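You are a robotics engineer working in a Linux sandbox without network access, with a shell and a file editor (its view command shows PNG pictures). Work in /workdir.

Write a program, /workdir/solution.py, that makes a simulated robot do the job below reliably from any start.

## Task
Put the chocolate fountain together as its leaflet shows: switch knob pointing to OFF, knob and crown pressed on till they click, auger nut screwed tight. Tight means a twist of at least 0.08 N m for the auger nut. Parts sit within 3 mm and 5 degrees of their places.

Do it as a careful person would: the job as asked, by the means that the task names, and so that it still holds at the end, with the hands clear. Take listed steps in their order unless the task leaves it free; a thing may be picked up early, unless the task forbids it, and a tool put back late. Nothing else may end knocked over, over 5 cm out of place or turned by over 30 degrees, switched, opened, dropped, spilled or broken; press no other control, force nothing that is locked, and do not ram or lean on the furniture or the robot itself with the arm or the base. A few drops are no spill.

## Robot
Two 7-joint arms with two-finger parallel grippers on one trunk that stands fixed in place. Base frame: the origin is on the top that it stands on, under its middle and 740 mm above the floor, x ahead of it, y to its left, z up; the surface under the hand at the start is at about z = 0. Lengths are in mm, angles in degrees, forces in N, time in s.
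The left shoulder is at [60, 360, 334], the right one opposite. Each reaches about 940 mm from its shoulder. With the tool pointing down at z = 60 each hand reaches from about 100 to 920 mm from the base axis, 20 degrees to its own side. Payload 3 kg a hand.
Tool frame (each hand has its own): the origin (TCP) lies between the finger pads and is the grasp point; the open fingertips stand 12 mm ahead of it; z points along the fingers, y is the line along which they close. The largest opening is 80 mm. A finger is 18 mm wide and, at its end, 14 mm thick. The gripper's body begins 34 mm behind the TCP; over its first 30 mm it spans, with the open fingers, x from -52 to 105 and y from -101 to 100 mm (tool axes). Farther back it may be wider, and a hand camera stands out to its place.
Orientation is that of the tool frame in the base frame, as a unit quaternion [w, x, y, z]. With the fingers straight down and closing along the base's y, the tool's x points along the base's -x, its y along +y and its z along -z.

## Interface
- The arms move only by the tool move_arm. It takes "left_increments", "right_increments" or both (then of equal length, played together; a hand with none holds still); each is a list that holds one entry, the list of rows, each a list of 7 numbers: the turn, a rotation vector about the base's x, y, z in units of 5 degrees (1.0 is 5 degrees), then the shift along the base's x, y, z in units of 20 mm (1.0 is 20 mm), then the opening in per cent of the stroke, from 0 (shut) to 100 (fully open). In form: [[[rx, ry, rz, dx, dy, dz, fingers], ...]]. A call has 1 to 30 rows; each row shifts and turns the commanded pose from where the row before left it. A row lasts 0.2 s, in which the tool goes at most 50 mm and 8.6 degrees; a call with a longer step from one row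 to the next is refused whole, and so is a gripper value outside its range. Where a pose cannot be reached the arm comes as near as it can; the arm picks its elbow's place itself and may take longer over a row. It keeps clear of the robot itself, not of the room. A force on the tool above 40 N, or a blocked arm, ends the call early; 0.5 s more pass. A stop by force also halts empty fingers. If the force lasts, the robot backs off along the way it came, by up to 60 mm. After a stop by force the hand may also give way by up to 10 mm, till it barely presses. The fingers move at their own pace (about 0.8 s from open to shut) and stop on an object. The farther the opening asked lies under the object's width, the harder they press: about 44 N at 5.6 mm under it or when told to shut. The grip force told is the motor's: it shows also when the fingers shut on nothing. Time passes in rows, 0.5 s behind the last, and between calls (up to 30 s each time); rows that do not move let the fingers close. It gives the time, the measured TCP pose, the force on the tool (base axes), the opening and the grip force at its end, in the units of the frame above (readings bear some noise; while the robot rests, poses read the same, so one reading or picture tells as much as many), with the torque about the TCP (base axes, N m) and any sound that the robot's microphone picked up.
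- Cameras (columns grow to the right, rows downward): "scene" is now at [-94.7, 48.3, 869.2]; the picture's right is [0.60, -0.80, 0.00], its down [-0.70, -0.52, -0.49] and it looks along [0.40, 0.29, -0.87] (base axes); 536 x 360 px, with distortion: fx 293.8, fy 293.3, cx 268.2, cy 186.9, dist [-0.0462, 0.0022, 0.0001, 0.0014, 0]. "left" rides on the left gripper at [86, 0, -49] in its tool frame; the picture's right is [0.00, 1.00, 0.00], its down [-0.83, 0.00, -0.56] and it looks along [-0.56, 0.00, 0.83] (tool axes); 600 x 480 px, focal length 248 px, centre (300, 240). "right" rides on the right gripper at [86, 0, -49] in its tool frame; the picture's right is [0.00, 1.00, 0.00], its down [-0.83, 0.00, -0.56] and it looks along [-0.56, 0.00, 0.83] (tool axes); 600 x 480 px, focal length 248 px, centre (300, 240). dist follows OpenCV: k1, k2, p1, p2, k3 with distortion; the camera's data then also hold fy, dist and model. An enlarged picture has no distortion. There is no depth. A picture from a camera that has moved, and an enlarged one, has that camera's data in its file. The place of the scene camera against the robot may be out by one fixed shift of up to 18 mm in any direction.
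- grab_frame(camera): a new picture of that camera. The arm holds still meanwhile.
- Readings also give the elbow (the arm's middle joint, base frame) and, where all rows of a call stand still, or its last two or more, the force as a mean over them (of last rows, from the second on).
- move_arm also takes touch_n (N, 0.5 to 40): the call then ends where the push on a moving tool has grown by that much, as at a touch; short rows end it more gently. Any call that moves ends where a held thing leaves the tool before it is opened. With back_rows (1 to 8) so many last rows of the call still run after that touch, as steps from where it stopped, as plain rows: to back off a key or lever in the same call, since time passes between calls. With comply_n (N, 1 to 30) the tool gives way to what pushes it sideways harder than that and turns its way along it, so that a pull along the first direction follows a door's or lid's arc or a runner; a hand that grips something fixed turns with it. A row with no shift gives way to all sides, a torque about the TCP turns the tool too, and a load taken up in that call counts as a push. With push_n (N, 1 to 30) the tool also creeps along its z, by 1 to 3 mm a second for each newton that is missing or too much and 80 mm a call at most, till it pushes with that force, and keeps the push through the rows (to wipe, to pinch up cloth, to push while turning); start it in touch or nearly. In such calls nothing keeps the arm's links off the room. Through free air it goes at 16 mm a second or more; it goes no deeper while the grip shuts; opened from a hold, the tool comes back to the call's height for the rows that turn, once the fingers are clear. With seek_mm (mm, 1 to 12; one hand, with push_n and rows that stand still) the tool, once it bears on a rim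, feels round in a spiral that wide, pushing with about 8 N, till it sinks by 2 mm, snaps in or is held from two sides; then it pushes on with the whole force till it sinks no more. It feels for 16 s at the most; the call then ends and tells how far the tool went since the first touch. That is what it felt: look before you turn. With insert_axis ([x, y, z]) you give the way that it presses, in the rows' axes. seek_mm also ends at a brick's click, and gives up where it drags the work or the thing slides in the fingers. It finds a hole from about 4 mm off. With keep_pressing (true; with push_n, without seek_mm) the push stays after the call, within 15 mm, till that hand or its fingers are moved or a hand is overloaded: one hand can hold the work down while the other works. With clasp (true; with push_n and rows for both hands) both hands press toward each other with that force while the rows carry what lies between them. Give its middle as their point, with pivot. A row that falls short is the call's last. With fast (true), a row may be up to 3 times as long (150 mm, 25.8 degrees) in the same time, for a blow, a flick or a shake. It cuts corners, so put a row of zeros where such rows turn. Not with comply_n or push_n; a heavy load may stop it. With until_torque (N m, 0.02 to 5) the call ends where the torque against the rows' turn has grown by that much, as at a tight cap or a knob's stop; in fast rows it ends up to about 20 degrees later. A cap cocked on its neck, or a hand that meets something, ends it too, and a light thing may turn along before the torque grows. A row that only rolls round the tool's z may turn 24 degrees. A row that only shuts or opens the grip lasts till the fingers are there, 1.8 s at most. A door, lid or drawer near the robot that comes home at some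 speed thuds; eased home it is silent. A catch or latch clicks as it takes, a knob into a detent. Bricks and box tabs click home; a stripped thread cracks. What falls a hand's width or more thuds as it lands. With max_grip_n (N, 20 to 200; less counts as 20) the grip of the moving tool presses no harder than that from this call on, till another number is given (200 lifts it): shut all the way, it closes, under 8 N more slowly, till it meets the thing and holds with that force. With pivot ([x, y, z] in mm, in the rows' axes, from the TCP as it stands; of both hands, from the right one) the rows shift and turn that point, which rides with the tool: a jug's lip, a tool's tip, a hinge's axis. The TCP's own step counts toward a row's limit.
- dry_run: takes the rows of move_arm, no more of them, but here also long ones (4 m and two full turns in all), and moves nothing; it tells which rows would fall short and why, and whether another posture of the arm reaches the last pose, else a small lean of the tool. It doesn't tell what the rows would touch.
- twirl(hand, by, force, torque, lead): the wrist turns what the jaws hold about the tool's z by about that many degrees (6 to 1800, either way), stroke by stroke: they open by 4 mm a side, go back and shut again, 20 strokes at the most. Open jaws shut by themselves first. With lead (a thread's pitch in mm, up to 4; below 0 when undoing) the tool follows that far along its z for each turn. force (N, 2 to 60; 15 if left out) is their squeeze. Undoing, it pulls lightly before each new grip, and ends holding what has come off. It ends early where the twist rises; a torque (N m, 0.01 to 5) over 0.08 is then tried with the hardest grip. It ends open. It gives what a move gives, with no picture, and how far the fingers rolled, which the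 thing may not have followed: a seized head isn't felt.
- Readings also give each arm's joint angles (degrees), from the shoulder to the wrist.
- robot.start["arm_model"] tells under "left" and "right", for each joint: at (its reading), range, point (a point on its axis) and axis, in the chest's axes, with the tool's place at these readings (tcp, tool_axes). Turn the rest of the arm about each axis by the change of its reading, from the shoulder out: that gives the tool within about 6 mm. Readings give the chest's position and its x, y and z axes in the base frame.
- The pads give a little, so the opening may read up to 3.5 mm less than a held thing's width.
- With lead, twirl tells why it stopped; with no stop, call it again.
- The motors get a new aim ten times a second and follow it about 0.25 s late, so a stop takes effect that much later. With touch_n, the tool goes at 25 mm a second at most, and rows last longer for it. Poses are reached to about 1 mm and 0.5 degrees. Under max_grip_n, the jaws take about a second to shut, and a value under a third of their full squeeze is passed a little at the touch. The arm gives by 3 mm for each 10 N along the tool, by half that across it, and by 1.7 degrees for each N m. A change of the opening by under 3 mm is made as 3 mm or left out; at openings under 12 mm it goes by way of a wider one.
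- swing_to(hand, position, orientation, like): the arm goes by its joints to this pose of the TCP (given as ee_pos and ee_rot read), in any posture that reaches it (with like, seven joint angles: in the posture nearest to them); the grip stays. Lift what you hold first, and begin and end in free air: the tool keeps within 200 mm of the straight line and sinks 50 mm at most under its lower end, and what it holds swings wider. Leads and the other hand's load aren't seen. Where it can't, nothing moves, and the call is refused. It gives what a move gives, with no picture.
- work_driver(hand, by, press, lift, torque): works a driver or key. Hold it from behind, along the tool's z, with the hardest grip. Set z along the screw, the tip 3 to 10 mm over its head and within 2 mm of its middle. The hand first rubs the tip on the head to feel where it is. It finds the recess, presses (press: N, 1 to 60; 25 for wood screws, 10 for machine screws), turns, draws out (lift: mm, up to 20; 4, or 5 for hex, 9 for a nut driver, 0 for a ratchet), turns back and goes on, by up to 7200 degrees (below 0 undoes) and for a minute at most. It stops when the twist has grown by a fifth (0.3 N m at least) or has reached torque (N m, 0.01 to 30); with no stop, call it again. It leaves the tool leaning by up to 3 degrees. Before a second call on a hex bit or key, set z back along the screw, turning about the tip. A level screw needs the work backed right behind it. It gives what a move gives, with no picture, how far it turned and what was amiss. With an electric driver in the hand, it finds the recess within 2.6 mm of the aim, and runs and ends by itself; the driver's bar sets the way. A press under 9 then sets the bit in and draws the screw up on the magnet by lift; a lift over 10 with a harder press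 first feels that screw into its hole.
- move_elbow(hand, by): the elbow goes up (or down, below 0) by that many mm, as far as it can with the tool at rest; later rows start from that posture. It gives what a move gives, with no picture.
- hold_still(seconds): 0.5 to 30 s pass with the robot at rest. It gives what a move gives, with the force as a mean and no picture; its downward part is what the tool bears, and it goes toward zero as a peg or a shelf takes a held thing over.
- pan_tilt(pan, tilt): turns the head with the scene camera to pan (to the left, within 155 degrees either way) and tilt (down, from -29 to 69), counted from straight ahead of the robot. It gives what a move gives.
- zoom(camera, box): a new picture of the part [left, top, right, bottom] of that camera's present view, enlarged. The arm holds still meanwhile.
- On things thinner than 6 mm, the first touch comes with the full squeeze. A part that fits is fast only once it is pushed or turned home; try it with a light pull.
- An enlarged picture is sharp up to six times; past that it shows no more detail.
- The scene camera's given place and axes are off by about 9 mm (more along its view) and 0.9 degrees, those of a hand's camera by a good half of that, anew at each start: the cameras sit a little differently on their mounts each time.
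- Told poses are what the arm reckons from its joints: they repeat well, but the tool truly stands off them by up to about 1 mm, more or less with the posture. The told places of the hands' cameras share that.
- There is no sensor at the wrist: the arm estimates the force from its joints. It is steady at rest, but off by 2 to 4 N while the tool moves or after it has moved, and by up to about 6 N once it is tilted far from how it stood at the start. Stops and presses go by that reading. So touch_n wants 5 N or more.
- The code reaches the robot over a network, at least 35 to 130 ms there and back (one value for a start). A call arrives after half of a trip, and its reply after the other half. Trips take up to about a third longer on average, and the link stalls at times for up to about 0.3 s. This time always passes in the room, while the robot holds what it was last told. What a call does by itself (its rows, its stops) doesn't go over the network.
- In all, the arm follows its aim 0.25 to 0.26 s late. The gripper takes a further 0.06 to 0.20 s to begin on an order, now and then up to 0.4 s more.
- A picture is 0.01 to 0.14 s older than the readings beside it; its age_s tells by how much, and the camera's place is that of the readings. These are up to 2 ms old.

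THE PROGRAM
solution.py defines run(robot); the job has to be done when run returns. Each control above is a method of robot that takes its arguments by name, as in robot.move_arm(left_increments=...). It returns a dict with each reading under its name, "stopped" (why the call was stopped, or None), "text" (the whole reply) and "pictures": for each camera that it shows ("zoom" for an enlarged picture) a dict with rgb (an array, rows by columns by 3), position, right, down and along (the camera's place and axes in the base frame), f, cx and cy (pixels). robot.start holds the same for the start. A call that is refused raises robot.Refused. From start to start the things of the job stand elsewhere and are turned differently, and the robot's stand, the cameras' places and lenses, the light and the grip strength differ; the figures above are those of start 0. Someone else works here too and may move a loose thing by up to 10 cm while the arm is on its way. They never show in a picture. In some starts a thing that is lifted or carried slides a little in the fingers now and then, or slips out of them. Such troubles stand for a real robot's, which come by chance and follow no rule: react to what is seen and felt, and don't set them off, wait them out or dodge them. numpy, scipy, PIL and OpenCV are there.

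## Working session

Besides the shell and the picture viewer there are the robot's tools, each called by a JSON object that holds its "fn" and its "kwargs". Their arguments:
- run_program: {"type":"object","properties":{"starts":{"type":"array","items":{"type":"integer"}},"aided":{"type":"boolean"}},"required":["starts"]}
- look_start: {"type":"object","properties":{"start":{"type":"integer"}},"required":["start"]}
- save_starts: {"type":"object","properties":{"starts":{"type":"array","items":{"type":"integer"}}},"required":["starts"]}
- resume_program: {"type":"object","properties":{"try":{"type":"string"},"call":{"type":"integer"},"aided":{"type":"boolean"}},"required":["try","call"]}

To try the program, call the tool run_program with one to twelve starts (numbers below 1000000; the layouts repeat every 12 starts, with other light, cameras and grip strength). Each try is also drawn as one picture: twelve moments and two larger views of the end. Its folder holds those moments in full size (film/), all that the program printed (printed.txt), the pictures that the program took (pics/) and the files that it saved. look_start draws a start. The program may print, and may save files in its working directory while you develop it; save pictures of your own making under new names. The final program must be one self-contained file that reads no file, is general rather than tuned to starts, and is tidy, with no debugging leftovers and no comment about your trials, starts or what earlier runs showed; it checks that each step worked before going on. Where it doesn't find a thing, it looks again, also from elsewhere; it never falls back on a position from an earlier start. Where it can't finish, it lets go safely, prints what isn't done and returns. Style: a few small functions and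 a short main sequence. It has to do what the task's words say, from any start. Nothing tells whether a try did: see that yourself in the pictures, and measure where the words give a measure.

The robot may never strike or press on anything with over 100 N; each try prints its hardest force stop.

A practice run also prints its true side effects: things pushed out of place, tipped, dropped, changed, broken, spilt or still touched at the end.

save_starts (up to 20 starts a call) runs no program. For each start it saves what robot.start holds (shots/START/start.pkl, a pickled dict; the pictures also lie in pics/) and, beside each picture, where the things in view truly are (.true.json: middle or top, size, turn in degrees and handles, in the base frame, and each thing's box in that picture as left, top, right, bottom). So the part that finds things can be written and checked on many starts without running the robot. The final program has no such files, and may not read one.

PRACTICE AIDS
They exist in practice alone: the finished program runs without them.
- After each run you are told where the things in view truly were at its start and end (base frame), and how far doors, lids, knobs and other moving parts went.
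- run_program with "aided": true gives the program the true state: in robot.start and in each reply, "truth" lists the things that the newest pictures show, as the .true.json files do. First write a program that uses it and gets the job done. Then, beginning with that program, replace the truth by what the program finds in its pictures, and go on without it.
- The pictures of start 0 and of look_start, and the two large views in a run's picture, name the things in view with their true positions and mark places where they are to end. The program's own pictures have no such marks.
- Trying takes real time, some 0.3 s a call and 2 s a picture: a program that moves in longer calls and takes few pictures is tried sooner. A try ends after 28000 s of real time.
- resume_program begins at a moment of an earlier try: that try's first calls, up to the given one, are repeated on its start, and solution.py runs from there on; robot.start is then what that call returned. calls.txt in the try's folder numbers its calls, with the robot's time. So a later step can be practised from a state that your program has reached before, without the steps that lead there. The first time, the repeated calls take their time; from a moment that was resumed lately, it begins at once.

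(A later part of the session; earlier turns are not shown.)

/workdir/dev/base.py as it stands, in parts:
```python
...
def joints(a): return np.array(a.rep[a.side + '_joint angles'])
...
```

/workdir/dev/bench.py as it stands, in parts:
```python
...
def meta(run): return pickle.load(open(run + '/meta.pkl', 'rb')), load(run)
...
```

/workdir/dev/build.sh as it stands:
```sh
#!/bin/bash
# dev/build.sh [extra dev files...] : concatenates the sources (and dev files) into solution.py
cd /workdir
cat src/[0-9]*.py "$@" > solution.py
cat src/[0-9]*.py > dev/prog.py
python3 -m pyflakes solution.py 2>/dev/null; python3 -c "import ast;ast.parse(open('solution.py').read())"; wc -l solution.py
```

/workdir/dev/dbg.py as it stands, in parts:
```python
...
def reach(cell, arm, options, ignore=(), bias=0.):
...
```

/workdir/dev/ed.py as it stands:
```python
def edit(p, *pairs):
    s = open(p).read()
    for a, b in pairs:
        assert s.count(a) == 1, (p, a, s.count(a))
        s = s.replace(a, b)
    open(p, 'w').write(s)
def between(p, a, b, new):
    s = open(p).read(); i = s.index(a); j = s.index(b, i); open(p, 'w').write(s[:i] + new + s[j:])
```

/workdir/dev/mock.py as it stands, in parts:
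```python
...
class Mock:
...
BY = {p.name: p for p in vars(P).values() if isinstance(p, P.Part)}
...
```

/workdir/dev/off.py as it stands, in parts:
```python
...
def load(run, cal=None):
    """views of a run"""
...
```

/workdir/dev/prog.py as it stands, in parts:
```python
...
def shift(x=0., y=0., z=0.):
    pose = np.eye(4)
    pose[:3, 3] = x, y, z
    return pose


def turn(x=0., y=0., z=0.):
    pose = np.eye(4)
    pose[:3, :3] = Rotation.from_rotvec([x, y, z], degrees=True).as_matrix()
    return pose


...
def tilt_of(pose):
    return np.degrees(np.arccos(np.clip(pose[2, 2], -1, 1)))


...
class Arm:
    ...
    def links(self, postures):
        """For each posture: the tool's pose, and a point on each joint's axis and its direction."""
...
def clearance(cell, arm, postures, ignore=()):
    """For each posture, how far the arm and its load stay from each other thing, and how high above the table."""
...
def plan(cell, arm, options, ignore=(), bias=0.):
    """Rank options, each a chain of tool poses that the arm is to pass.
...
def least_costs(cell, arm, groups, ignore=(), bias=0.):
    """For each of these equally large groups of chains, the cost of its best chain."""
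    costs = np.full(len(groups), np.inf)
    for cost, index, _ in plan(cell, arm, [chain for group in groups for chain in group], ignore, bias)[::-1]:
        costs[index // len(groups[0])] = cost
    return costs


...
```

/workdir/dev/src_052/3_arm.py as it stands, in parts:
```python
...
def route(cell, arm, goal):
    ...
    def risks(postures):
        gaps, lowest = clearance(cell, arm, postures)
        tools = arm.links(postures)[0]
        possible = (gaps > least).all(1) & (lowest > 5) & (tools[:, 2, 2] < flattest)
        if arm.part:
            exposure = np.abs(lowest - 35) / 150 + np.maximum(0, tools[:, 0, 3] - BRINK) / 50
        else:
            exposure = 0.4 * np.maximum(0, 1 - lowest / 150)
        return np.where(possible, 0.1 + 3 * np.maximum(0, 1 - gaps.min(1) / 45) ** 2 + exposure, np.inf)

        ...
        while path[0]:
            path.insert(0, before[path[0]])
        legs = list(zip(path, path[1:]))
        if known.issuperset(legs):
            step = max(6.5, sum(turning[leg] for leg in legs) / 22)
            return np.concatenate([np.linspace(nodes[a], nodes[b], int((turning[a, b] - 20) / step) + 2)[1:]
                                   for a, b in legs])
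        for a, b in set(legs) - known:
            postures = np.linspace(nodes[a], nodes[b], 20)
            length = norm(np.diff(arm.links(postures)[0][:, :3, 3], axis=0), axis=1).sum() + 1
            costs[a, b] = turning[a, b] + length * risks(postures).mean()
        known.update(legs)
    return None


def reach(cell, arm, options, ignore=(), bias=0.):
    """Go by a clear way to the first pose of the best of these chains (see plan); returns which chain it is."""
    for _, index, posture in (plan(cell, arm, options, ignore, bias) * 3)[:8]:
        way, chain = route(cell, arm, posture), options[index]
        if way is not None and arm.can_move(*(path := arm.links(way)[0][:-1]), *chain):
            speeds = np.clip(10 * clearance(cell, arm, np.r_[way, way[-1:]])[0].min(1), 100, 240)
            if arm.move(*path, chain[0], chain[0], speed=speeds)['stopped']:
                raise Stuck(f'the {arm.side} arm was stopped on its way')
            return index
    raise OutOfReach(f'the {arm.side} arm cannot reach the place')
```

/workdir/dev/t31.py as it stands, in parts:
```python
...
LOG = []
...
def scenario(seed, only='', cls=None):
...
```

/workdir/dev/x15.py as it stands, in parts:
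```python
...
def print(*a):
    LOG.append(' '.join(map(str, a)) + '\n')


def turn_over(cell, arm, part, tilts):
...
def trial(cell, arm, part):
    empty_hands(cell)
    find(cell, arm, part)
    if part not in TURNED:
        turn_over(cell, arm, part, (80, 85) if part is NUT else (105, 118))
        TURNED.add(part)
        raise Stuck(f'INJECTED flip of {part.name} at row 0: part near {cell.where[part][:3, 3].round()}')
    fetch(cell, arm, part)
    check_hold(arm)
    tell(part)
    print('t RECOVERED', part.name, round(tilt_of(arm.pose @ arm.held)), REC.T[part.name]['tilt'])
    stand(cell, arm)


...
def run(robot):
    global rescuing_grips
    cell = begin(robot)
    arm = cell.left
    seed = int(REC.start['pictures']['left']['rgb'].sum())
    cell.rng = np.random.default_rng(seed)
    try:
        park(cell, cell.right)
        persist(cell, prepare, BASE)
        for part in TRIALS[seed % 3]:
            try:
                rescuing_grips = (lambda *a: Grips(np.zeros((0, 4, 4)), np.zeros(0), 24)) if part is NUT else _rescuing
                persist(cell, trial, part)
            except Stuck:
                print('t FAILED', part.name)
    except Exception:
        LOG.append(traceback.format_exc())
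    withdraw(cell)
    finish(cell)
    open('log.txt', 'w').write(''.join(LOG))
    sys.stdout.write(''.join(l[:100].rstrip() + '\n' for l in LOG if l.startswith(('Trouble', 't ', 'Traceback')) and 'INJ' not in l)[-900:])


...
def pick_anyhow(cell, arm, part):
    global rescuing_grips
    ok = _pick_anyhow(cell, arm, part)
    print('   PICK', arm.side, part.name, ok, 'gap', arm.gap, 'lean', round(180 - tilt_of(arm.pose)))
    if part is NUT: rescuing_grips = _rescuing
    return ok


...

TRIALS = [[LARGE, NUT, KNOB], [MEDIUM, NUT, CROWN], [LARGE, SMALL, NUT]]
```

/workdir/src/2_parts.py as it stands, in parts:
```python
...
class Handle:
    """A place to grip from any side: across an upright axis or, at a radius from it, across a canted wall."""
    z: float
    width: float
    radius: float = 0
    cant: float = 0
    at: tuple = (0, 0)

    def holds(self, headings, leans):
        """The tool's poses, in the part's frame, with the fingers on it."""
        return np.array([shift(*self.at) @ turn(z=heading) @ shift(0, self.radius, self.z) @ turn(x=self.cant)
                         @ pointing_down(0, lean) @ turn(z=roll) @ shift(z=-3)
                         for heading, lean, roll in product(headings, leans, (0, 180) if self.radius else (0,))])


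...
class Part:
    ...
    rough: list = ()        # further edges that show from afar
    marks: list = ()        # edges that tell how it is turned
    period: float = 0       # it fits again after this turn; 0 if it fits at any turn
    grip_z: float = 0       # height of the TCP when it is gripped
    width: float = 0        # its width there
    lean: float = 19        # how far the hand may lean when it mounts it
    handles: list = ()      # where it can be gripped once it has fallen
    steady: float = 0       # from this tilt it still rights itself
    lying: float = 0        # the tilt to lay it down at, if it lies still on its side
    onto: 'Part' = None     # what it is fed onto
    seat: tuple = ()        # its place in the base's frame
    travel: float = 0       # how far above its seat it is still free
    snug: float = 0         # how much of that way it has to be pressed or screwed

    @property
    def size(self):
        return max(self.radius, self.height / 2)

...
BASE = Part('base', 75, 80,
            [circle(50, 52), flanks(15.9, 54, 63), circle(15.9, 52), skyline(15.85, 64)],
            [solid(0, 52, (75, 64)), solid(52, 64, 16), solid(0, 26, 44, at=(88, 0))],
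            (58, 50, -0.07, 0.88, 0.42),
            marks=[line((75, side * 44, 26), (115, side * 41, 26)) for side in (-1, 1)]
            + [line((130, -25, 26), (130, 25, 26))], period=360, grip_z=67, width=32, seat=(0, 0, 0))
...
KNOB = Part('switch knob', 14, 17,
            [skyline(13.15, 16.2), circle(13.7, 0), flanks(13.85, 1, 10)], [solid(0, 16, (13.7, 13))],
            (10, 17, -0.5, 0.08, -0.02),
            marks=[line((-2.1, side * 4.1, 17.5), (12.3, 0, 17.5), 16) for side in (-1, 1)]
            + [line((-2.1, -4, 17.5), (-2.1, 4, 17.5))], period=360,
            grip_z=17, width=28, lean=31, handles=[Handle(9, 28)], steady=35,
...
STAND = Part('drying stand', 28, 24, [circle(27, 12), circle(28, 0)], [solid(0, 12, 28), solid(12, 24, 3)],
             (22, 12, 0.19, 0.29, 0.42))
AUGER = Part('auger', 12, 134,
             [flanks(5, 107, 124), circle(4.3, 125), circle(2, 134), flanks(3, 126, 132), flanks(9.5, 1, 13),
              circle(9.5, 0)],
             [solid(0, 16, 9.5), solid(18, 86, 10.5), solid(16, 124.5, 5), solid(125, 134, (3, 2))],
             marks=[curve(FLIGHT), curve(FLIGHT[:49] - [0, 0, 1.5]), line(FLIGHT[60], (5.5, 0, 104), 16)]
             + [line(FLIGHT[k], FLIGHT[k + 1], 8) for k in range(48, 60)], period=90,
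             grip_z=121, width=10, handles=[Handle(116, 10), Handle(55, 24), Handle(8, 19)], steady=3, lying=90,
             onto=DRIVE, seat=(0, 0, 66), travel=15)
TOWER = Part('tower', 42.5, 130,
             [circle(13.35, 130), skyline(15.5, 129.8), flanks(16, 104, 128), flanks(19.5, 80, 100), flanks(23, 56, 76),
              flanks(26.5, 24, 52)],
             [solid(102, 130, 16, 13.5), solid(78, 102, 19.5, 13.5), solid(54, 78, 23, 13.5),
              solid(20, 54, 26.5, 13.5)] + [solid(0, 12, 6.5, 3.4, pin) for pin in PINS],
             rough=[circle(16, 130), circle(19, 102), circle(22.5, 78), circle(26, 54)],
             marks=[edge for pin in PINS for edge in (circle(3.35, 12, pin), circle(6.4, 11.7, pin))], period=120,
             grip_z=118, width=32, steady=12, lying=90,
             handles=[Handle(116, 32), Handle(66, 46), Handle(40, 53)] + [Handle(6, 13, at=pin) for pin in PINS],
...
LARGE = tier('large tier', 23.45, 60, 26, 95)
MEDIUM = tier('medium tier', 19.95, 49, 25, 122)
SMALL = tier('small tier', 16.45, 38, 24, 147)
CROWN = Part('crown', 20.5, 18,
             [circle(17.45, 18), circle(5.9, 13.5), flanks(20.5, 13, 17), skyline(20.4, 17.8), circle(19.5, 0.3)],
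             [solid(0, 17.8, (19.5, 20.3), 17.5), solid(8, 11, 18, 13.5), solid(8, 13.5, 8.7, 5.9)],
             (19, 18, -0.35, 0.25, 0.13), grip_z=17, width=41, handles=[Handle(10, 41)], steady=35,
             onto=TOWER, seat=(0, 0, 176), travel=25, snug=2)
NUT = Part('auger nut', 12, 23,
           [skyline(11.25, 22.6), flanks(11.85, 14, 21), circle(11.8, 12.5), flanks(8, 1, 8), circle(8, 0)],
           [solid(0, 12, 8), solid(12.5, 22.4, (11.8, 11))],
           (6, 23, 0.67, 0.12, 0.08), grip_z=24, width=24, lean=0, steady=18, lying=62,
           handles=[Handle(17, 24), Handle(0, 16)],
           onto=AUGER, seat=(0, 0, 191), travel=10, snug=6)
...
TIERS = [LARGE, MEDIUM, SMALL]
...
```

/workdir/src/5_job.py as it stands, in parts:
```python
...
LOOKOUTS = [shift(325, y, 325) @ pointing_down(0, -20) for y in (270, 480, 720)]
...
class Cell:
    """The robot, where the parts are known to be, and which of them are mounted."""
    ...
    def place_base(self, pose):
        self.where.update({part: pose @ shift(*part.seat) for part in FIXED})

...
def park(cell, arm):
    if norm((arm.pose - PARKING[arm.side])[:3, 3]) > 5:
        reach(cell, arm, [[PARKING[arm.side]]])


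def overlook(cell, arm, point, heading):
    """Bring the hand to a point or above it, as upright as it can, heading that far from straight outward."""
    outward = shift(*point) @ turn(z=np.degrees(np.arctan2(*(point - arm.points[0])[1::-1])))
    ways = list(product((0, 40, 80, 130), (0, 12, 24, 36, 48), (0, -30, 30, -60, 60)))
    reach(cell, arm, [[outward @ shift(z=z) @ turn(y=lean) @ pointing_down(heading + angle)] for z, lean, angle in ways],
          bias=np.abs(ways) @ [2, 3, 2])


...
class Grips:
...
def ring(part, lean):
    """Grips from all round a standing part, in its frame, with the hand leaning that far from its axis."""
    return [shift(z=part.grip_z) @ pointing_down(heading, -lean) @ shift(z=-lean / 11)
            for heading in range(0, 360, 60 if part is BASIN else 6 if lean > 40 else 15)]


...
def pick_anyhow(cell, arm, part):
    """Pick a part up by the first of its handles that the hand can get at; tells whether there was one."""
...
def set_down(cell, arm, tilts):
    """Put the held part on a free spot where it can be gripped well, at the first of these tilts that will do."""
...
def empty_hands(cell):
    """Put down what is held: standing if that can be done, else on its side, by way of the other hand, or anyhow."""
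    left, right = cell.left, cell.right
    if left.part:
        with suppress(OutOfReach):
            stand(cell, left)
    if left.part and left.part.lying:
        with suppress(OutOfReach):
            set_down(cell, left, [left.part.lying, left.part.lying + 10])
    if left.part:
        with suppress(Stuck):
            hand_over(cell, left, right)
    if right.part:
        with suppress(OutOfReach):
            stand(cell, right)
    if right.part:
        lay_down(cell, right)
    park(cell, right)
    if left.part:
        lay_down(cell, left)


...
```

```bash
cd /workdir; cat > dev/t56.py <<'E'
# how well do routes keep clear when checked densely?
from t20 import *
m=pickle.load(open('/workdir/runs/058_start129/meta.pkl','rb'))
r = Mock(9); r.verbose=False; r.state['stopped']=None; c=Cell(r); arm=c.left
for f in m['fits'][131:141]: c.where[BY[f['part']]]=f['out']
c.place_base(c.where[BASE]); c.where[AUGER]=c.where[STAND]@shift(z=12)
park(c,c.right)
_route=prog.route
def route(cell,arm,goal):
    t0=time.time(); way=_route(cell,arm,goal)
    if way is not None and SHOW:
        w=np.r_[arm.joints[None],way]; d=np.concatenate([np.linspace(a,b,8) for a,b in zip(w,w[1:])])
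        g=clearance(cell,arm,d)[0]; i=g.min(1).argmin()
        print(len(way),'min gap',g.min().round(1),'col',g[i].argmin(),'of',g.shape[1],'tool',arm.links(d[i:i+1])[0][0,:3,3],'end gap',g[-1].min().round(1),'goal',goal.round(), f'{time.time()-t0:.1f}s')
    return way
prog.route=route
for seed in range(14):
    SHOW=False; reach(c,arm,[[LOOKOUTS[0]]]); c.rng=np.random.default_rng(seed); SHOW=True
    overlook(c,arm,np.array([60,856,12+62.]),-90)
    overlook(c,arm,np.array([60,856,12+62.]),90)
print([p.name for p in c.where])
E
dev/build.sh dev/dbg.py dev/x15.py; cd dev; export OMP_NUM_THREADS=1 OPENBLAS_NUM_THREADS=1; python3 t56.py
```

```text
1767 solution.py
11 min gap 30.8 col 15 of 25 tool [141.5 844.6 145.4] end gap 77.6 goal [-90.  20.  -0. 138.  -0.  23. -90.] 0.2s
20 min gap 25.2 col 15 of 25 tool [ 60. 856.  74.] end gap 38.5 goal [-90.  20.  -0. 138.  -0.  23.  90.] 0.1s
12 min gap 52.2 col 15 of 25 tool [132.  840.7 171.7] end gap 77.6 goal [-90.  20.  -0. 138.  -0.  23. -90.] 0.2s
21 min gap 24.7 col 15 of 25 tool [ 59.5 852.6  68. ] end gap 38.5 goal [-90.  20.  -0. 138.  -0.  23.  90.] 0.1s
15 min gap 34.6 col 15 of 25 tool [158.2 841.7 171.2] end gap 77.6 goal [-90.  20.  -0. 138.  -0.  23. -90.] 0.1s
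21 min gap 24.7 col 15 of 25 tool [ 59.3 852.   67.1] end gap 38.5 goal [-90.  20.  -0. 138.  -0.  23.  90.] 0.1s
12 min gap 29.5 col 15 of 25 tool [146.6 839.7 153.3] end gap 77.6 goal [-90.  20.  -0. 138.  -0.  23. -90.] 0.1s
20 min gap 38.5 col 15 of 25 tool [ 60. 856.  74.] end gap 38.5 goal [-90.  20.  -0. 138.  -0.  23.  90.] 0.2s
12 min gap 27.6 col 15 of 25 tool [161.7 852.6 161.9] end gap 77.6 goal [-90.  20.  -0. 138.  -0.  23. -90.] 0.1s
21 min gap 24.7 col 15 of 25 tool [ 59.5 852.8  68.4] end gap 38.5 goal [-90.  20.  -0. 138.  -0.  23.  90.] 0.1s
13 min gap 39.7 col 15 of 25 tool [170.2 844.4 179.4] end gap 77.6 goal [-90.  20.  -0. 138.  -0.  23. -90.] 0.1s
21 min gap 24.6 col 15 of 25 tool [ 59.2 851.3  66. ] end gap 38.5 goal [-90.  20.  -0. 138.  -0.  23.  90.] 0.1s
12 min gap 19.0 col 15 of 25 tool [156.6 840.3 148.6] end gap 77.6 goal [-90.  20.  -0. 138.  -0.  23. -90.] 0.1s
21 min gap 24.5 col 15 of 25 tool [ 59.  850.5  64.7] end gap 38.5 goal [-90.  20.  -0. 138.  -0.  23.  90.] 0.1s
13 min gap 30.6 col 15 of 25 tool [170.5 817.3 169.2] end gap 77.6 goal [-90.  20.  -0. 138.  -0.  23. -90.] 0.1s
21 min gap 24.6 col 15 of 25 tool [ 59.1 851.1  65.6] end gap 38.5 goal [-90.  20.  -0. 138.  -0.  23.  90.] 0.1s
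12 min gap 21.3 col 15 of 25 tool [164.  838.6 158.5] end gap 77.6 goal [-90.  20.  -0. 138.  -0.  23. -90.] 0.1s
21 min gap 24.6 col 15 of 25 tool [ 59.1 850.9  65.4] end gap 38.5 goal [-90.  20.  -0. 138.  -0.  23.  90.] 0.1s
13 min gap 42.5 col 15 of 25 tool [187.2 813.8 182.5] end gap 77.6 goal [-90.  20.  -0. 138.  -0.  23. -90.] 0.1s
21 min gap 24.6 col 15 of 25 tool [ 59.1 851.   65.5] end gap 38.5 goal [-90.  20.  -0. 138.  -0.  23.  90.] 0.1s
14 min gap 54.1 col 15 of 25 tool [238.6 751.8 193.9] end gap 77.6 goal [-90.  20.  -0. 138.  -0.  23. -90.] 0.1s
21 min gap 24.6 col 15 of 25 tool [ 59.2 851.2  65.9] end gap 38.5 goal [-90.  20.  -0. 138.  -0.  23.  90.] 0.1s
12 min gap 21.2 col 15 of 25 tool [173.6 813.8 158.8] end gap 77.6 goal [-90.  20.  -0. 138.  -0.  23. -90.] 0.1s
21 min gap 24.7 col 15 of 25 tool [ 59.4 852.2  67.4] end gap 38.5 goal [-90.  20.  -0. 138.  -0.  23.  90.] 0.1s
11 min gap 36.1 col 15 of 25 tool [147.5 814.8 159.4] end gap 77.6 goal [-90.  20.  -0. 138.  -0.  23. -90.] 0.1s
21 min gap 24.5 col 15 of 25 tool [ 59.  850.5  64.7] end gap 38.5 goal [-90.  20.  -0. 138.  -0.  23.  90.] 0.1s
12 min gap 37.1 col 15 of 25 tool [143.  824.9 159.4] end gap 77.6 goal [-90.  20.  -0. 138.  -0.  23. -90.] 0.1s
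21 min gap 24.5 col 15 of 25 tool [ 59.  850.4  64.6] end gap 38.5 goal [-90.  20.  -0. 138.  -0.  23.  90.] 0.1s
['base', 'basin', 'large tier', 'medium tier', 'small tier', 'tower', 'drying stand', 'crown', 'auger nut', 'switch knob', 'drive', 'switch shaft', 'auger']
```

```bash
cd /workdir; cp -r src dev/src_058; cat > /tmp/e.py <<'E'
from ed import *
edit('src/2_parts.py',
("""    at: tuple = (0, 0)

    def holds""", """    at: tuple = (0, 0)
    under: float = 0        # how far round from the part's top the hand has to come

    def holds"""),
("""                         for heading, lean, roll in product(headings, leans, (0, 180) if self.radius else (0,))])""",
"""                         for heading, lean, roll in product(headings, leans, (0, 180) if self.radius else (0,))
                         if abs(lean) >= self.under])"""),
("""    lying: float = 0        # the tilt to lay it down at, if it lies still on its side
""", ""),
("steady=3, lying=90,", "steady=3,"),
("steady=12, lying=90,", "steady=12,"),
("""lean=0, steady=18, lying=62,
           handles=[Handle(17, 24), Handle(0, 16)],""", """lean=0, steady=18,
           handles=[Handle(0, 16, under=120), Handle(17, 24)],"""))
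edit('src/5_job.py',
("""    if left.part and left.part.lying:
        with suppress(OutOfReach):
            set_down(cell, left, [left.part.lying, left.part.lying + 10])""",
"""    if left.part in (AUGER, TOWER):
        with suppress(OutOfReach):
            set_down(cell, left, [90, 100])"""))
edit('src/3_arm.py',
("""        return np.where(possible, 0.1 + 3 * np.maximum(0, 1 - gaps.min(1) / 45) ** 2 + exposure, np.inf)""",
"""        closeness = np.maximum(0, 1 - gaps.min(1, keepdims=True) / [45, 22]) ** 2 @ [3, 15]
        return np.where(possible, 0.1 + closeness + exposure, np.inf)"""),
("postures = np.linspace(nodes[a], nodes[b], 20)", "postures = np.linspace(nodes[a], nodes[b], 12 + int(turning[a, b] / 5 + spans[a, b] / 25))"))
edit('dev/x15.py',
("turn_over(cell, arm, part, (80, 85) if part is NUT else (105, 118))", "turn_over(cell, arm, part, (88, 94) if part is NUT else (105, 118) if part in TIERS else (70, 80, 90, 105))"),
("""                rescuing_grips = (lambda *a: Grips(np.zeros((0, 4, 4)), np.zeros(0), 24)) if part is NUT else _rescuing
""", ""),
("""    if part is NUT: rescuing_grips = _rescuing
""", ""),
("TRIALS = [[LARGE, NUT, KNOB], [MEDIUM, NUT, CROWN], [LARGE, SMALL, NUT]]", """TRIALS = [[NUT, KNOB], [NUT, CROWN], [NUT, CROWN, KNOB]]
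Cell.seat = lambda self, part: self.where[BASE] @ shift(*part.seat)"""))
E
PYTHONPATH=dev python3 /tmp/e.py; dev/build.sh dev/dbg.py dev/x15.py; cd dev; export OMP_NUM_THREADS=1 OPENBLAS_NUM_THREADS=1; python3 t56.py | cut -c1-80 | awk 'NR%2==1'; cat t31.py | head -70
```

```text
1768 solution.py
11 min gap 30.8 col 15 of 25 tool [141.5 844.6 145.4] end gap 77.6 goal [-90.  2
12 min gap 52.2 col 15 of 25 tool [132.  840.7 171.7] end gap 77.6 goal [-90.  2
15 min gap 34.6 col 15 of 25 tool [158.2 841.7 171.2] end gap 77.6 goal [-90.  2
12 min gap 29.5 col 15 of 25 tool [146.6 839.7 153.3] end gap 77.6 goal [-90.  2
12 min gap 27.6 col 15 of 25 tool [161.7 852.6 161.9] end gap 77.6 goal [-90.  2
13 min gap 39.8 col 15 of 25 tool [170.2 844.4 179.5] end gap 77.6 goal [-90.  2
12 min gap 19.0 col 15 of 25 tool [156.6 840.3 148.6] end gap 77.6 goal [-90.  2
13 min gap 30.6 col 15 of 25 tool [170.5 817.3 169.2] end gap 77.6 goal [-90.  2
12 min gap 21.3 col 15 of 25 tool [164.  838.6 158.5] end gap 77.6 goal [-90.  2
13 min gap 42.5 col 15 of 25 tool [187.2 813.8 182.5] end gap 77.6 goal [-90.  2
14 min gap 54.1 col 15 of 25 tool [238.6 751.8 193.9] end gap 77.6 goal [-90.  2
12 min gap 21.2 col 15 of 25 tool [173.6 813.8 158.8] end gap 77.6 goal [-90.  2
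11 min gap 36.1 col 15 of 25 tool [147.5 814.8 159.4] end gap 77.6 goal [-90.  2
12 min gap 37.1 col 15 of 25 tool [143.  824.9 159.4] end gap 77.6 goal [-90.  2
['base', 'basin', 'large tier', 'medium tier', 'small tier', 'tower', 'drying st
# planner-only recovery scenarios: python3 t31.py SEED0 N [part-substring] [class]
from mock import *
from prog import *
import prog, os
LOG = []
prog.examine = lambda *a, **k: None
prog.check_hold = lambda *a: None
def fingers(s, o, **k):
    s.gap = s.opening - 13 if o == 0 else o; s.opening = o
Arm.fingers = fingers
_reach, _route = prog.reach, prog.route
def route(cell, arm, goal):
    way = _route(cell, arm, goal)
    if way is None: LOG.append('noroute')
    elif not arm.can_move(*arm.links(way)[0]): LOG.append('short')
    return way
def reach(cell, arm, options, *a, **k):
    i = _reach(cell, arm, options, *a, **k); LOG.append(f'{arm.side[0] * (arm.side == "right")}{180 - tilt_of(arm.pose):.0f}'); return i
prog.reach, prog.route = reach, route
LYING = {TOWER: 98, AUGER: 90, NUT: 70, KNOB: 90, CROWN: 90}
def settle(part, pose):
    t = tilt_of(pose)
    if t < 80 and t <= part.steady + 1: return upright(pose, 0)
    return pose
def find(cell, arm, part):
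    LOG.append(f'[down t{tilt_of(cell.where[part]):.0f}]'); cell.where[part] = settle(part, cell.where[part]); arm.opening = 80; _reach(cell, arm, [[LOOKOUTS[2]]])
prog.find = find
_grasp = prog.grasp
def grasp(cell, arm, part, grips, lift=None):
    _grasp(cell, arm, part, grips, lift); LOG.append(f'(w{grips.width:.0f} rel{tilt_of(turn(x=180) @ arm.held):.0f})')
prog.grasp = grasp
def cloud(part, pose):
    return apply(pose, np.array([(x + dx, y + dy, z) for x, y, low, high, *radii in part.solids for z, radius in zip((low, high), radii) for dx, dy in zip(*polar(radius, np.arange(0, 360, 20)))]))
def scenario(seed, only='', cls=None):
    rng = np.random.default_rng(seed)
    parts = [p for p in STEPS if only in p.name]; part = parts[rng.integers(len(parts))]
    k = 104 + rng.integers(12)
    r, c = restore(f'/workdir/runs/051_start{k}/ck_{part.name.replace(" ", "_")}_held.pkl', k % 12); r.verbose = False; r.state['stopped'] = None; arm = c.left
    a, b = arm.pose[:2, 3].copy(), c.where[BASE][:2, 3]; arm.part = None; arm.opening = 80
    kinds = ['up'] + ['lying'] * 2 * (part in (TOWER, AUGER, NUT)) + ['lying'] * (part in (KNOB, CROWN)) + ['over'] * (part not in (TOWER, AUGER, BASIN))
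    kind = cls or kinds[rng.integers(len(kinds))]
    while True:
        xy = a + min(1, rng.uniform(0, 1.5)) * (b - a) + rng.normal(0, 75, 2)
        pose = resting(part, shift(*xy) @ turn(z=rng.uniform(0, 360)) @ turn(y={'up': 0, 'lying': LYING.get(part), 'over': 180}[kind]) @ turn(z=rng.uniform(0, 360)) @ shift(z=-part.height / 2))
        pts = cloud(part, pose)
        if (pts[:, 0] - pts[:, 2] * 0.73 < 492).all() and norm(pts[:, :2] - [60, 360], axis=1).min() > 100 and pts[:, 1].min() > 110 and min(o.distances(p, pts).min() for o, p in c.where.items()) > 1 \
           and all(norm(xy - p[:2, 3]) > o.radius for o, p in c.where.items()): break
    _reach(c, arm, [[LOOKOUTS[2]]]); c.where[part] = pose; LOG.clear()
    return c, arm, part, f'{seed} s{k} {part.name} {kind} {xy.round()} ax{np.degrees(np.arctan2(pose[1, 2], pose[0, 2])) * (kind == "lying"):.0f}'
if __name__ == '__main__':
  for seed in range(int(sys.argv[1]), int(sys.argv[1]) + int(sys.argv[2])):
    c, arm, part, tag = scenario(seed, *sys.argv[3:]); t0 = time.time()
    try: fetch(c, arm, part); feed(c, arm); res = 'OK'
    except Stuck as e: res = 'FAIL ' + str(e)
    print(res, tag, ' '.join(LOG), f'{time.time() - t0:.0f}s', flush=True)
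```

```bash
cd /workdir; cat > /tmp/e.py <<'E'
from ed import *
edit('src/3_arm.py', ("/ [45, 22]) ** 2 @ [3, 15]", "/ [45, 30]) ** 2 @ [3, 15]"), ("np.clip(10 * clearance", "np.clip(6 * clearance"))
edit('dev/t31.py', ("NUT: 70", "NUT: 97"))
E
PYTHONPATH=dev python3 /tmp/e.py; dev/build.sh dev/dbg.py dev/x15.py; cd dev; export OMP_NUM_THREADS=1 OPENBLAS_NUM_THREADS=1; (python3 t56.py | cut -c1-20 | awk 'NR%2==1' | tr '\n' ' '; python3 t31.py 100 8 nut lying) > /tmp/a.txt 2>&1 &  python3 t31.py 0 10 nut lying; wait; cat /tmp/a.txt
```

```text
1768 solution.py
OK 0 s114 auger nut lying [332. 648.] ax-67 23 (w16 rel120) 61 r54 (w24 rel8) 0 r8 r0 0 (w24 rel0) 0 8s
OK 1 s109 auger nut lying [397. 380.] ax112 38 (w16 rel135) 75 r60 (w24 rel0) 0 r0 r0 0 (w24 rel0) 0 7s
OK 2 s114 auger nut lying [321. 695.] ax-123 23 (w16 rel120) 60 r60 (w24 rel0) 0 r0 r0 0 (w24 rel0) 0 8s
OK 3 s113 auger nut lying [203. 720.] ax105 45 (w24 rel52) 8 0 [down t52] 45 (w24 rel7) 7 0 (w24 rel0) 0 7s
FAIL the hand cannot get a good grip on the auger nut 4 s112 auger nut lying [482. 579.] ax-141 0 1s
OK 5 s112 auger nut lying [285. 622.] ax-0 0 (w29 rel97) 37 0 [down t97] 52 (w24 rel45) 16 0 [down t45] 45 (w24 rel0) 0 9s
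OK 6 s109 auger nut lying [ 82. 608.] ax-117 23 (w16 rel120) 60 r60 (w24 rel0) 0 r0 r0 0 (w24 rel0) 0 5s
OK 7 s115 auger nut lying [234. 736.] ax168 23 (w16 rel120) 61 r54 (w24 rel8) 0 r8 r0 0 (w24 rel0) 0 6s
OK 8 s112 auger nut lying [415. 627.] ax172 10 (w29 rel91) 31 0 [down t91] 29 (w16 rel120) 60 r52 (w24 rel8) 0 r8 r0 0 (w24 rel0) 0 10s
OK 9 s109 auger nut lying [132. 692.] ax-102 23 (w16 rel120) 61 r54 (w24 rel8) 0 r8 r0 0 (w24 rel0) 0 6s
11 min gap 30.8 col  12 min gap 52.2 col  15 min gap 34.6 col  12 min gap 29.3 col  12 min gap 27.7 col  13 min gap 39.8 col  12 min gap 24.8 col  13 min gap 30.6 col  12 min gap 21.3 col  13 min gap 42.6 col  14 min gap 54.2 col  11 min gap 38.9 col  11 min gap 36.1 col  12 min gap 37.1 col  ['base', 'basin', 'l OK 100 s113 auger nut lying [224. 780.] ax-144 23 (w16 rel120) 60 r60 (w24 rel0) 0 r0 r0 0 (w24 rel0) 0 7s
OK 101 s107 auger nut lying [392. 638.] ax106 45 (w24 rel52) 10 0 [down t52] 45 (w24 rel7) 7 0 (w24 rel0) 0 6s
OK 102 s109 auger nut lying [462. 332.] ax87 0 (w29 rel97) 22 0 [down t97] 52 (w24 rel45) 15 0 [down t45] 45 (w24 rel0) 0 8s
OK 103 s110 auger nut lying [288. 575.] ax-51 30 (w16 rel127) 68 r60 (w24 rel0) 0 r0 r0 0 (w24 rel0) 0 7s
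OK 104 s112 auger nut lying [354. 586.] ax79 44 (w24 rel53) 9 0 [down t53] 45 (w24 rel8) 8 0 (w24 rel0) 0 7s
OK 105 s107 auger nut lying [444. 600.] ax103 30 (w29 rel68) 13 0 [down t68] 31 (w24 rel37) 25 [down t12] 0 (w24 rel0) 0 8s
OK 106 s110 auger nut lying [217. 735.] ax117 44 (w24 rel53) 11 0 [down t53] 45 (w24 rel8) 8 0 (w24 rel0) 0 7s
OK 107 s105 auger nut lying [355. 676.] ax177 23 (w16 rel120) 60 r60 (w24 rel0) 0 r0 r0 0 (w24 rel0) 0 6s
```

```bash
cd /workdir; cat > /tmp/e.py <<'E'
from ed import *
edit('src/5_job.py', ("    if left.part in (AUGER, TOWER):\n", "    if left.part in (AUGER, TOWER) or left.part is NUT and tilt_of(left.held) > 70:     # no room for a second hand\n"))
E
PYTHONPATH=dev python3 /tmp/e.py; dev/build.sh dev/dbg.py dev/x15.py; cd dev; export OMP_NUM_THREADS=1 OPENBLAS_NUM_THREADS=1; (python3 t31.py 100 12 nut lying) > /tmp/a.txt 2>&1 &  python3 t31.py 0 12 nut lying; wait; cat /tmp/a.txt
```

```text
1768 solution.py
OK 0 s114 auger nut lying [332. 648.] ax-67 23 (w16 rel120) 61 r54 (w24 rel8) 0 r8 r0 0 (w24 rel0) 0 5s
OK 1 s109 auger nut lying [397. 380.] ax112 38 (w16 rel135) 75 r60 (w24 rel0) 0 r0 r0 0 (w24 rel0) 0 5s
OK 2 s114 auger nut lying [321. 695.] ax-123 23 (w16 rel120) 60 r60 (w24 rel0) 0 r0 r0 0 (w24 rel0) 0 6s
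OK 3 s113 auger nut lying [203. 720.] ax105 45 (w24 rel52) 38 [down t90] 30 (w16 rel120) 60 r60 (w24 rel0) 0 r0 r0 0 (w24 rel0) 0 10s
FAIL the hand cannot get a good grip on the auger nut 4 s112 auger nut lying [482. 579.] ax-141 0 1s
OK 5 s112 auger nut lying [285. 622.] ax-0 0 (w29 rel97) 7 [down t90] 30 (w16 rel120) 60 r52 (w24 rel8) 0 r8 r0 0 (w24 rel0) 0 10s
OK 6 s109 auger nut lying [ 82. 608.] ax-117 23 (w16 rel120) 60 r60 (w24 rel0) 0 r0 r0 0 (w24 rel0) 0 5s
OK 7 s115 auger nut lying [234. 736.] ax168 23 (w16 rel120) 61 r54 (w24 rel8) 0 r8 r0 0 (w24 rel0) 0 6s
OK 8 s112 auger nut lying [415. 627.] ax172 10 (w29 rel91) 1 [down t90] 30 (w16 rel120) 60 r52 (w24 rel8) 0 r8 r0 0 (w24 rel0) 0 9s
OK 9 s109 auger nut lying [132. 692.] ax-102 23 (w16 rel120) 61 r54 (w24 rel8) 0 r8 r0 0 (w24 rel0) 0 6s
OK 10 s113 auger nut lying [130. 704.] ax-175 23 (w16 rel120) 61 r54 (w24 rel8) 0 r8 r0 0 (w24 rel0) 0 6s
OK 11 s105 auger nut lying [308. 734.] ax-136 23 (w16 rel120) 60 r60 (w24 rel0) 0 r0 r0 0 (w24 rel0) 0 7s
OK 100 s113 auger nut lying [224. 780.] ax-144 23 (w16 rel120) 60 r60 (w24 rel0) 0 r0 r0 0 (w24 rel0) 0 5s
OK 101 s107 auger nut lying [392. 638.] ax106 45 (w24 rel52) 38 [down t90] 30 (w16 rel120) 61 r60 (w24 rel0) 0 r0 r0 0 (w24 rel0) 0 8s
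OK 102 s109 auger nut lying [462. 332.] ax87 0 (w29 rel97) 7 [down t90] 30 (w16 rel120) 60 r52 (w24 rel8) 0 r8 r0 0 (w24 rel0) 0 10s
OK 103 s110 auger nut lying [288. 575.] ax-51 30 (w16 rel127) 68 r60 (w24 rel0) 0 r0 r0 0 (w24 rel0) 0 6s
OK 104 s112 auger nut lying [354. 586.] ax79 44 (w24 rel53) 37 [down t90] 30 (w16 rel120) 62 r54 (w24 rel8) 0 r8 r0 0 (w24 rel0) 0 9s
OK 105 s107 auger nut lying [444. 600.] ax103 30 (w29 rel68) 22 [down t90] 30 (w16 rel120) 61 r60 (w24 rel0) 0 r0 r0 0 (w24 rel0) 0 8s
OK 106 s110 auger nut lying [217. 735.] ax117 44 (w24 rel53) 37 [down t90] 30 (w16 rel120) 61 r55 (w24 rel8) 0 r8 r0 0 (w24 rel0) 0 10s
OK 107 s105 auger nut lying [355. 676.] ax177 23 (w16 rel120) 60 r60 (w24 rel0) 0 r0 r0 0 (w24 rel0) 0 7s
FAIL the hand cannot get a good grip on the auger nut 108 s104 auger nut lying [282. 639.] ax-137 53 (w16 rel150) 0 [down t150] 0 (w16 rel150) 0 [down t150] 0 (w16 rel150) 0 [down t150] 0 (w16 rel150) 0 [down t150] 0 (w16 rel150) 0 [down t150] 15s
OK 109 s110 auger nut lying [384. 371.] ax-144 50 (w29 rel75) 15 [down t90] 30 (w16 rel120) 60 r52 (w24 rel8) 0 r8 r0 0 (w24 rel0) 0 11s
OK 110 s111 auger nut lying [324. 862.] ax160 23 (w16 rel120) 61 r60 (w24 rel0) 0 r0 r0 0 (w24 rel0) 0 8s
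OK 111 s109 auger nut lying [229. 644.] ax-84 0 (w24 rel98) 8 [down t90] 30 (w16 rel120) 60 r52 (w24 rel8) 0 r8 r0 0 (w24 rel0) 0 10s
```

```bash
cd /workdir/dev; export OMP_NUM_THREADS=1 OPENBLAS_NUM_THREADS=1; cat > t57.py <<'E'
from t31 import *
c, arm, part, tag = scenario(108,'nut','lying')
pick_anyhow(c,arm,part); print(LOG, c.where[BASE][:3,3], arm.held)
giver,taker=c.left,c.right
keys=list(product((320, 420), (0, 100), (-120, -90, -60), (60, 75, 90, 105)))
stages = [shift(x, y, 350) @ turn(z=heading) @ turn(y=tilt) for x, y, heading, tilt in keys]
costs = least_costs(c, taker, [[[tool] for tool in stage @ ring(part, 8)[::2]] for stage in stages])
tools = np.array([stage @ turn(z=angle) @ inv(giver.held) for stage in stages for angle in range(0, 360, 20)])
res=plan(c,giver,[[tool, tool @ shift(z=-60)] for tool in tools])
print(len(res)); print(dict(zip(keys,costs.round())))
for cost,i,q in res[:20]: print(round(cost),keys[i//18],i%18*20,q.round(),costs[i//18].round())
E
python3 t57.py
```

```text
['53', '(w16 rel150)'] [352.7 515.5   0. ] [[ 0.8 -0.2  0.5 -1. ]
 [ 0.2  1.  -0.   0. ]
 [-0.5  0.1  0.9  3.7]
 [ 0.   0.   0.   1. ]]
55
{(320, 0, -120, 60): np.float64(60.0), (320, 0, -120, 75): np.float64(inf), (320, 0, -120, 90): np.float64(inf), (320, 0, -120, 105): np.float64(inf), (320, 0, -90, 60): np.float64(34.0), (320, 0, -90, 75): np.float64(inf), (320, 0, -90, 90): np.float64(inf), (320, 0, -90, 105): np.float64(inf), (320, 0, -60, 60): np.float64(30.0), (320, 0, -60, 75): np.float64(36.0), (320, 0, -60, 90): np.float64(inf), (320, 0, -60, 105): np.float64(inf), (320, 100, -120, 60): np.float64(14.0), (320, 100, -120, 75): np.float64(inf), (320, 100, -120, 90): np.float64(inf), (320, 100, -120, 105): np.float64(inf), (320, 100, -90, 60): np.float64(40.0),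 (320, 100, -90, 75): np.float64(inf), (320, 100, -90, 90): np.float64(inf), (320, 100, -90, 105): np.float64(inf), (320, 100, -60, 60): np.float64(30.0), (320, 100, -60, 75): np.float64(inf), (320, 100, -60, 90): np.float64(inf), (320, 100, -60, 105): np.float64(inf), (420, 0, -120, 60): np.float64(37.0), (420, 0, -120, 75): np.float64(inf), (420, 0, -120, 90): np.float64(inf), (420, 0, -120, 105): np.float64(inf), (420, 0, -90, 60): np.float64(34.0), (420, 0, -90, 75): np.float64(inf), (420, 0, -90, 90): np.float64(inf), (420, 0, -90, 105): np.float64(inf), (420, 0, -60, 60): np.float64(27.0), (420, 0, -60, 75): np.float64(32.0), (420, 0, -60, 90): np.float64(inf), (420, 0, -60, 105): np.float64(inf), (420, 100, -120, 60): np.float64(19.0), (420, 100, -120, 75): np.float64(inf), (420, 100, -120, 90): np.float64(inf), (420, 100, -120, 105): np.float64(inf), (420, 100, -90, 60): np.float64(inf), (420, 100, -90, 75): np.float64(inf), (420, 100, -90, 90): np.float64(inf), (420, 100, -90, 105): np.float64(inf), (420, 100, -60, 60): np.float64(28.0), (420, 100, -60, 75): np.float64(inf), (420, 100, -60, 90): np.float64(inf), (420, 100, -60, 105): np.float64(inf)}
28 (420, 100, -120, 105) 160 [ 27.  -4.  -9. 124.  40.  92.  88.] inf
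28 (420, 100, -120, 105) 180 [ 28. -11.  -9. 132.  42.  80.  72.] inf
29 (420, 100, -120, 105) 200 [ 28. -17.  -9. 139.  46.  70.  53.] inf
30 (420, 0, -120, 105) 160 [ 37.   3.  -8. 118.  46.  86.  95.] inf
30 (420, 0, -120, 105) 180 [ 38.  -4.  -8. 125.  47.  74.  78.] inf
30 (320, 100, -120, 105) 180 [ 36. -28. -11. 148.  41.  75.  78.] inf
31 (320, 100, -120, 105) 160 [ 36. -21. -12. 142.  40.  86.  93.] inf
31 (320, 100, -120, 105) 200 [ 37. -36. -10. 155.  45.  64.  61.] inf
31 (420, 100, -120, 90) 160 [ 25.   1. -12. 124.  50. 100.  80.] inf
31 (420, 0, -120, 105) 200 [ 40. -10.  -8. 132.  52.  62.  59.] inf
31 (420, 100, -120, 105) 220 [ 30. -22. -10. 145.  54.  61.  32.] inf
32 (420, 100, -120, 90) 180 [ 27.  -6. -13. 131.  52.  89.  63.] inf
32 (420, 100, -90, 105) 180 [ 34. -24. -11. 147.  51.  55.  91.] inf
32 (420, 100, -120, 90) 200 [ 26. -12. -12. 138.  58.  79.  45.] inf
33 (420, 100, -90, 105) 200 [ 38. -29. -11. 153.  53.  41.  75.] inf
33 (320, 100, -120, 105) 220 [ 39. -42. -11. 162.  51.  54.  42.] inf
33 (320, 0, -120, 105) 180 [ 49. -19. -10. 141.  48.  66.  83.] inf
34 (320, 0, -120, 105) 200 [ 51. -25. -10. 148.  51.  53.  66.] inf
34 (420, 0, -120, 105) 220 [ 43. -14.  -9. 139.  60.  51.  37.] inf
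34 (420, 0, -120, 90) 180 [ 37.  -1. -12. 126.  60.  82.  68.] inf
```

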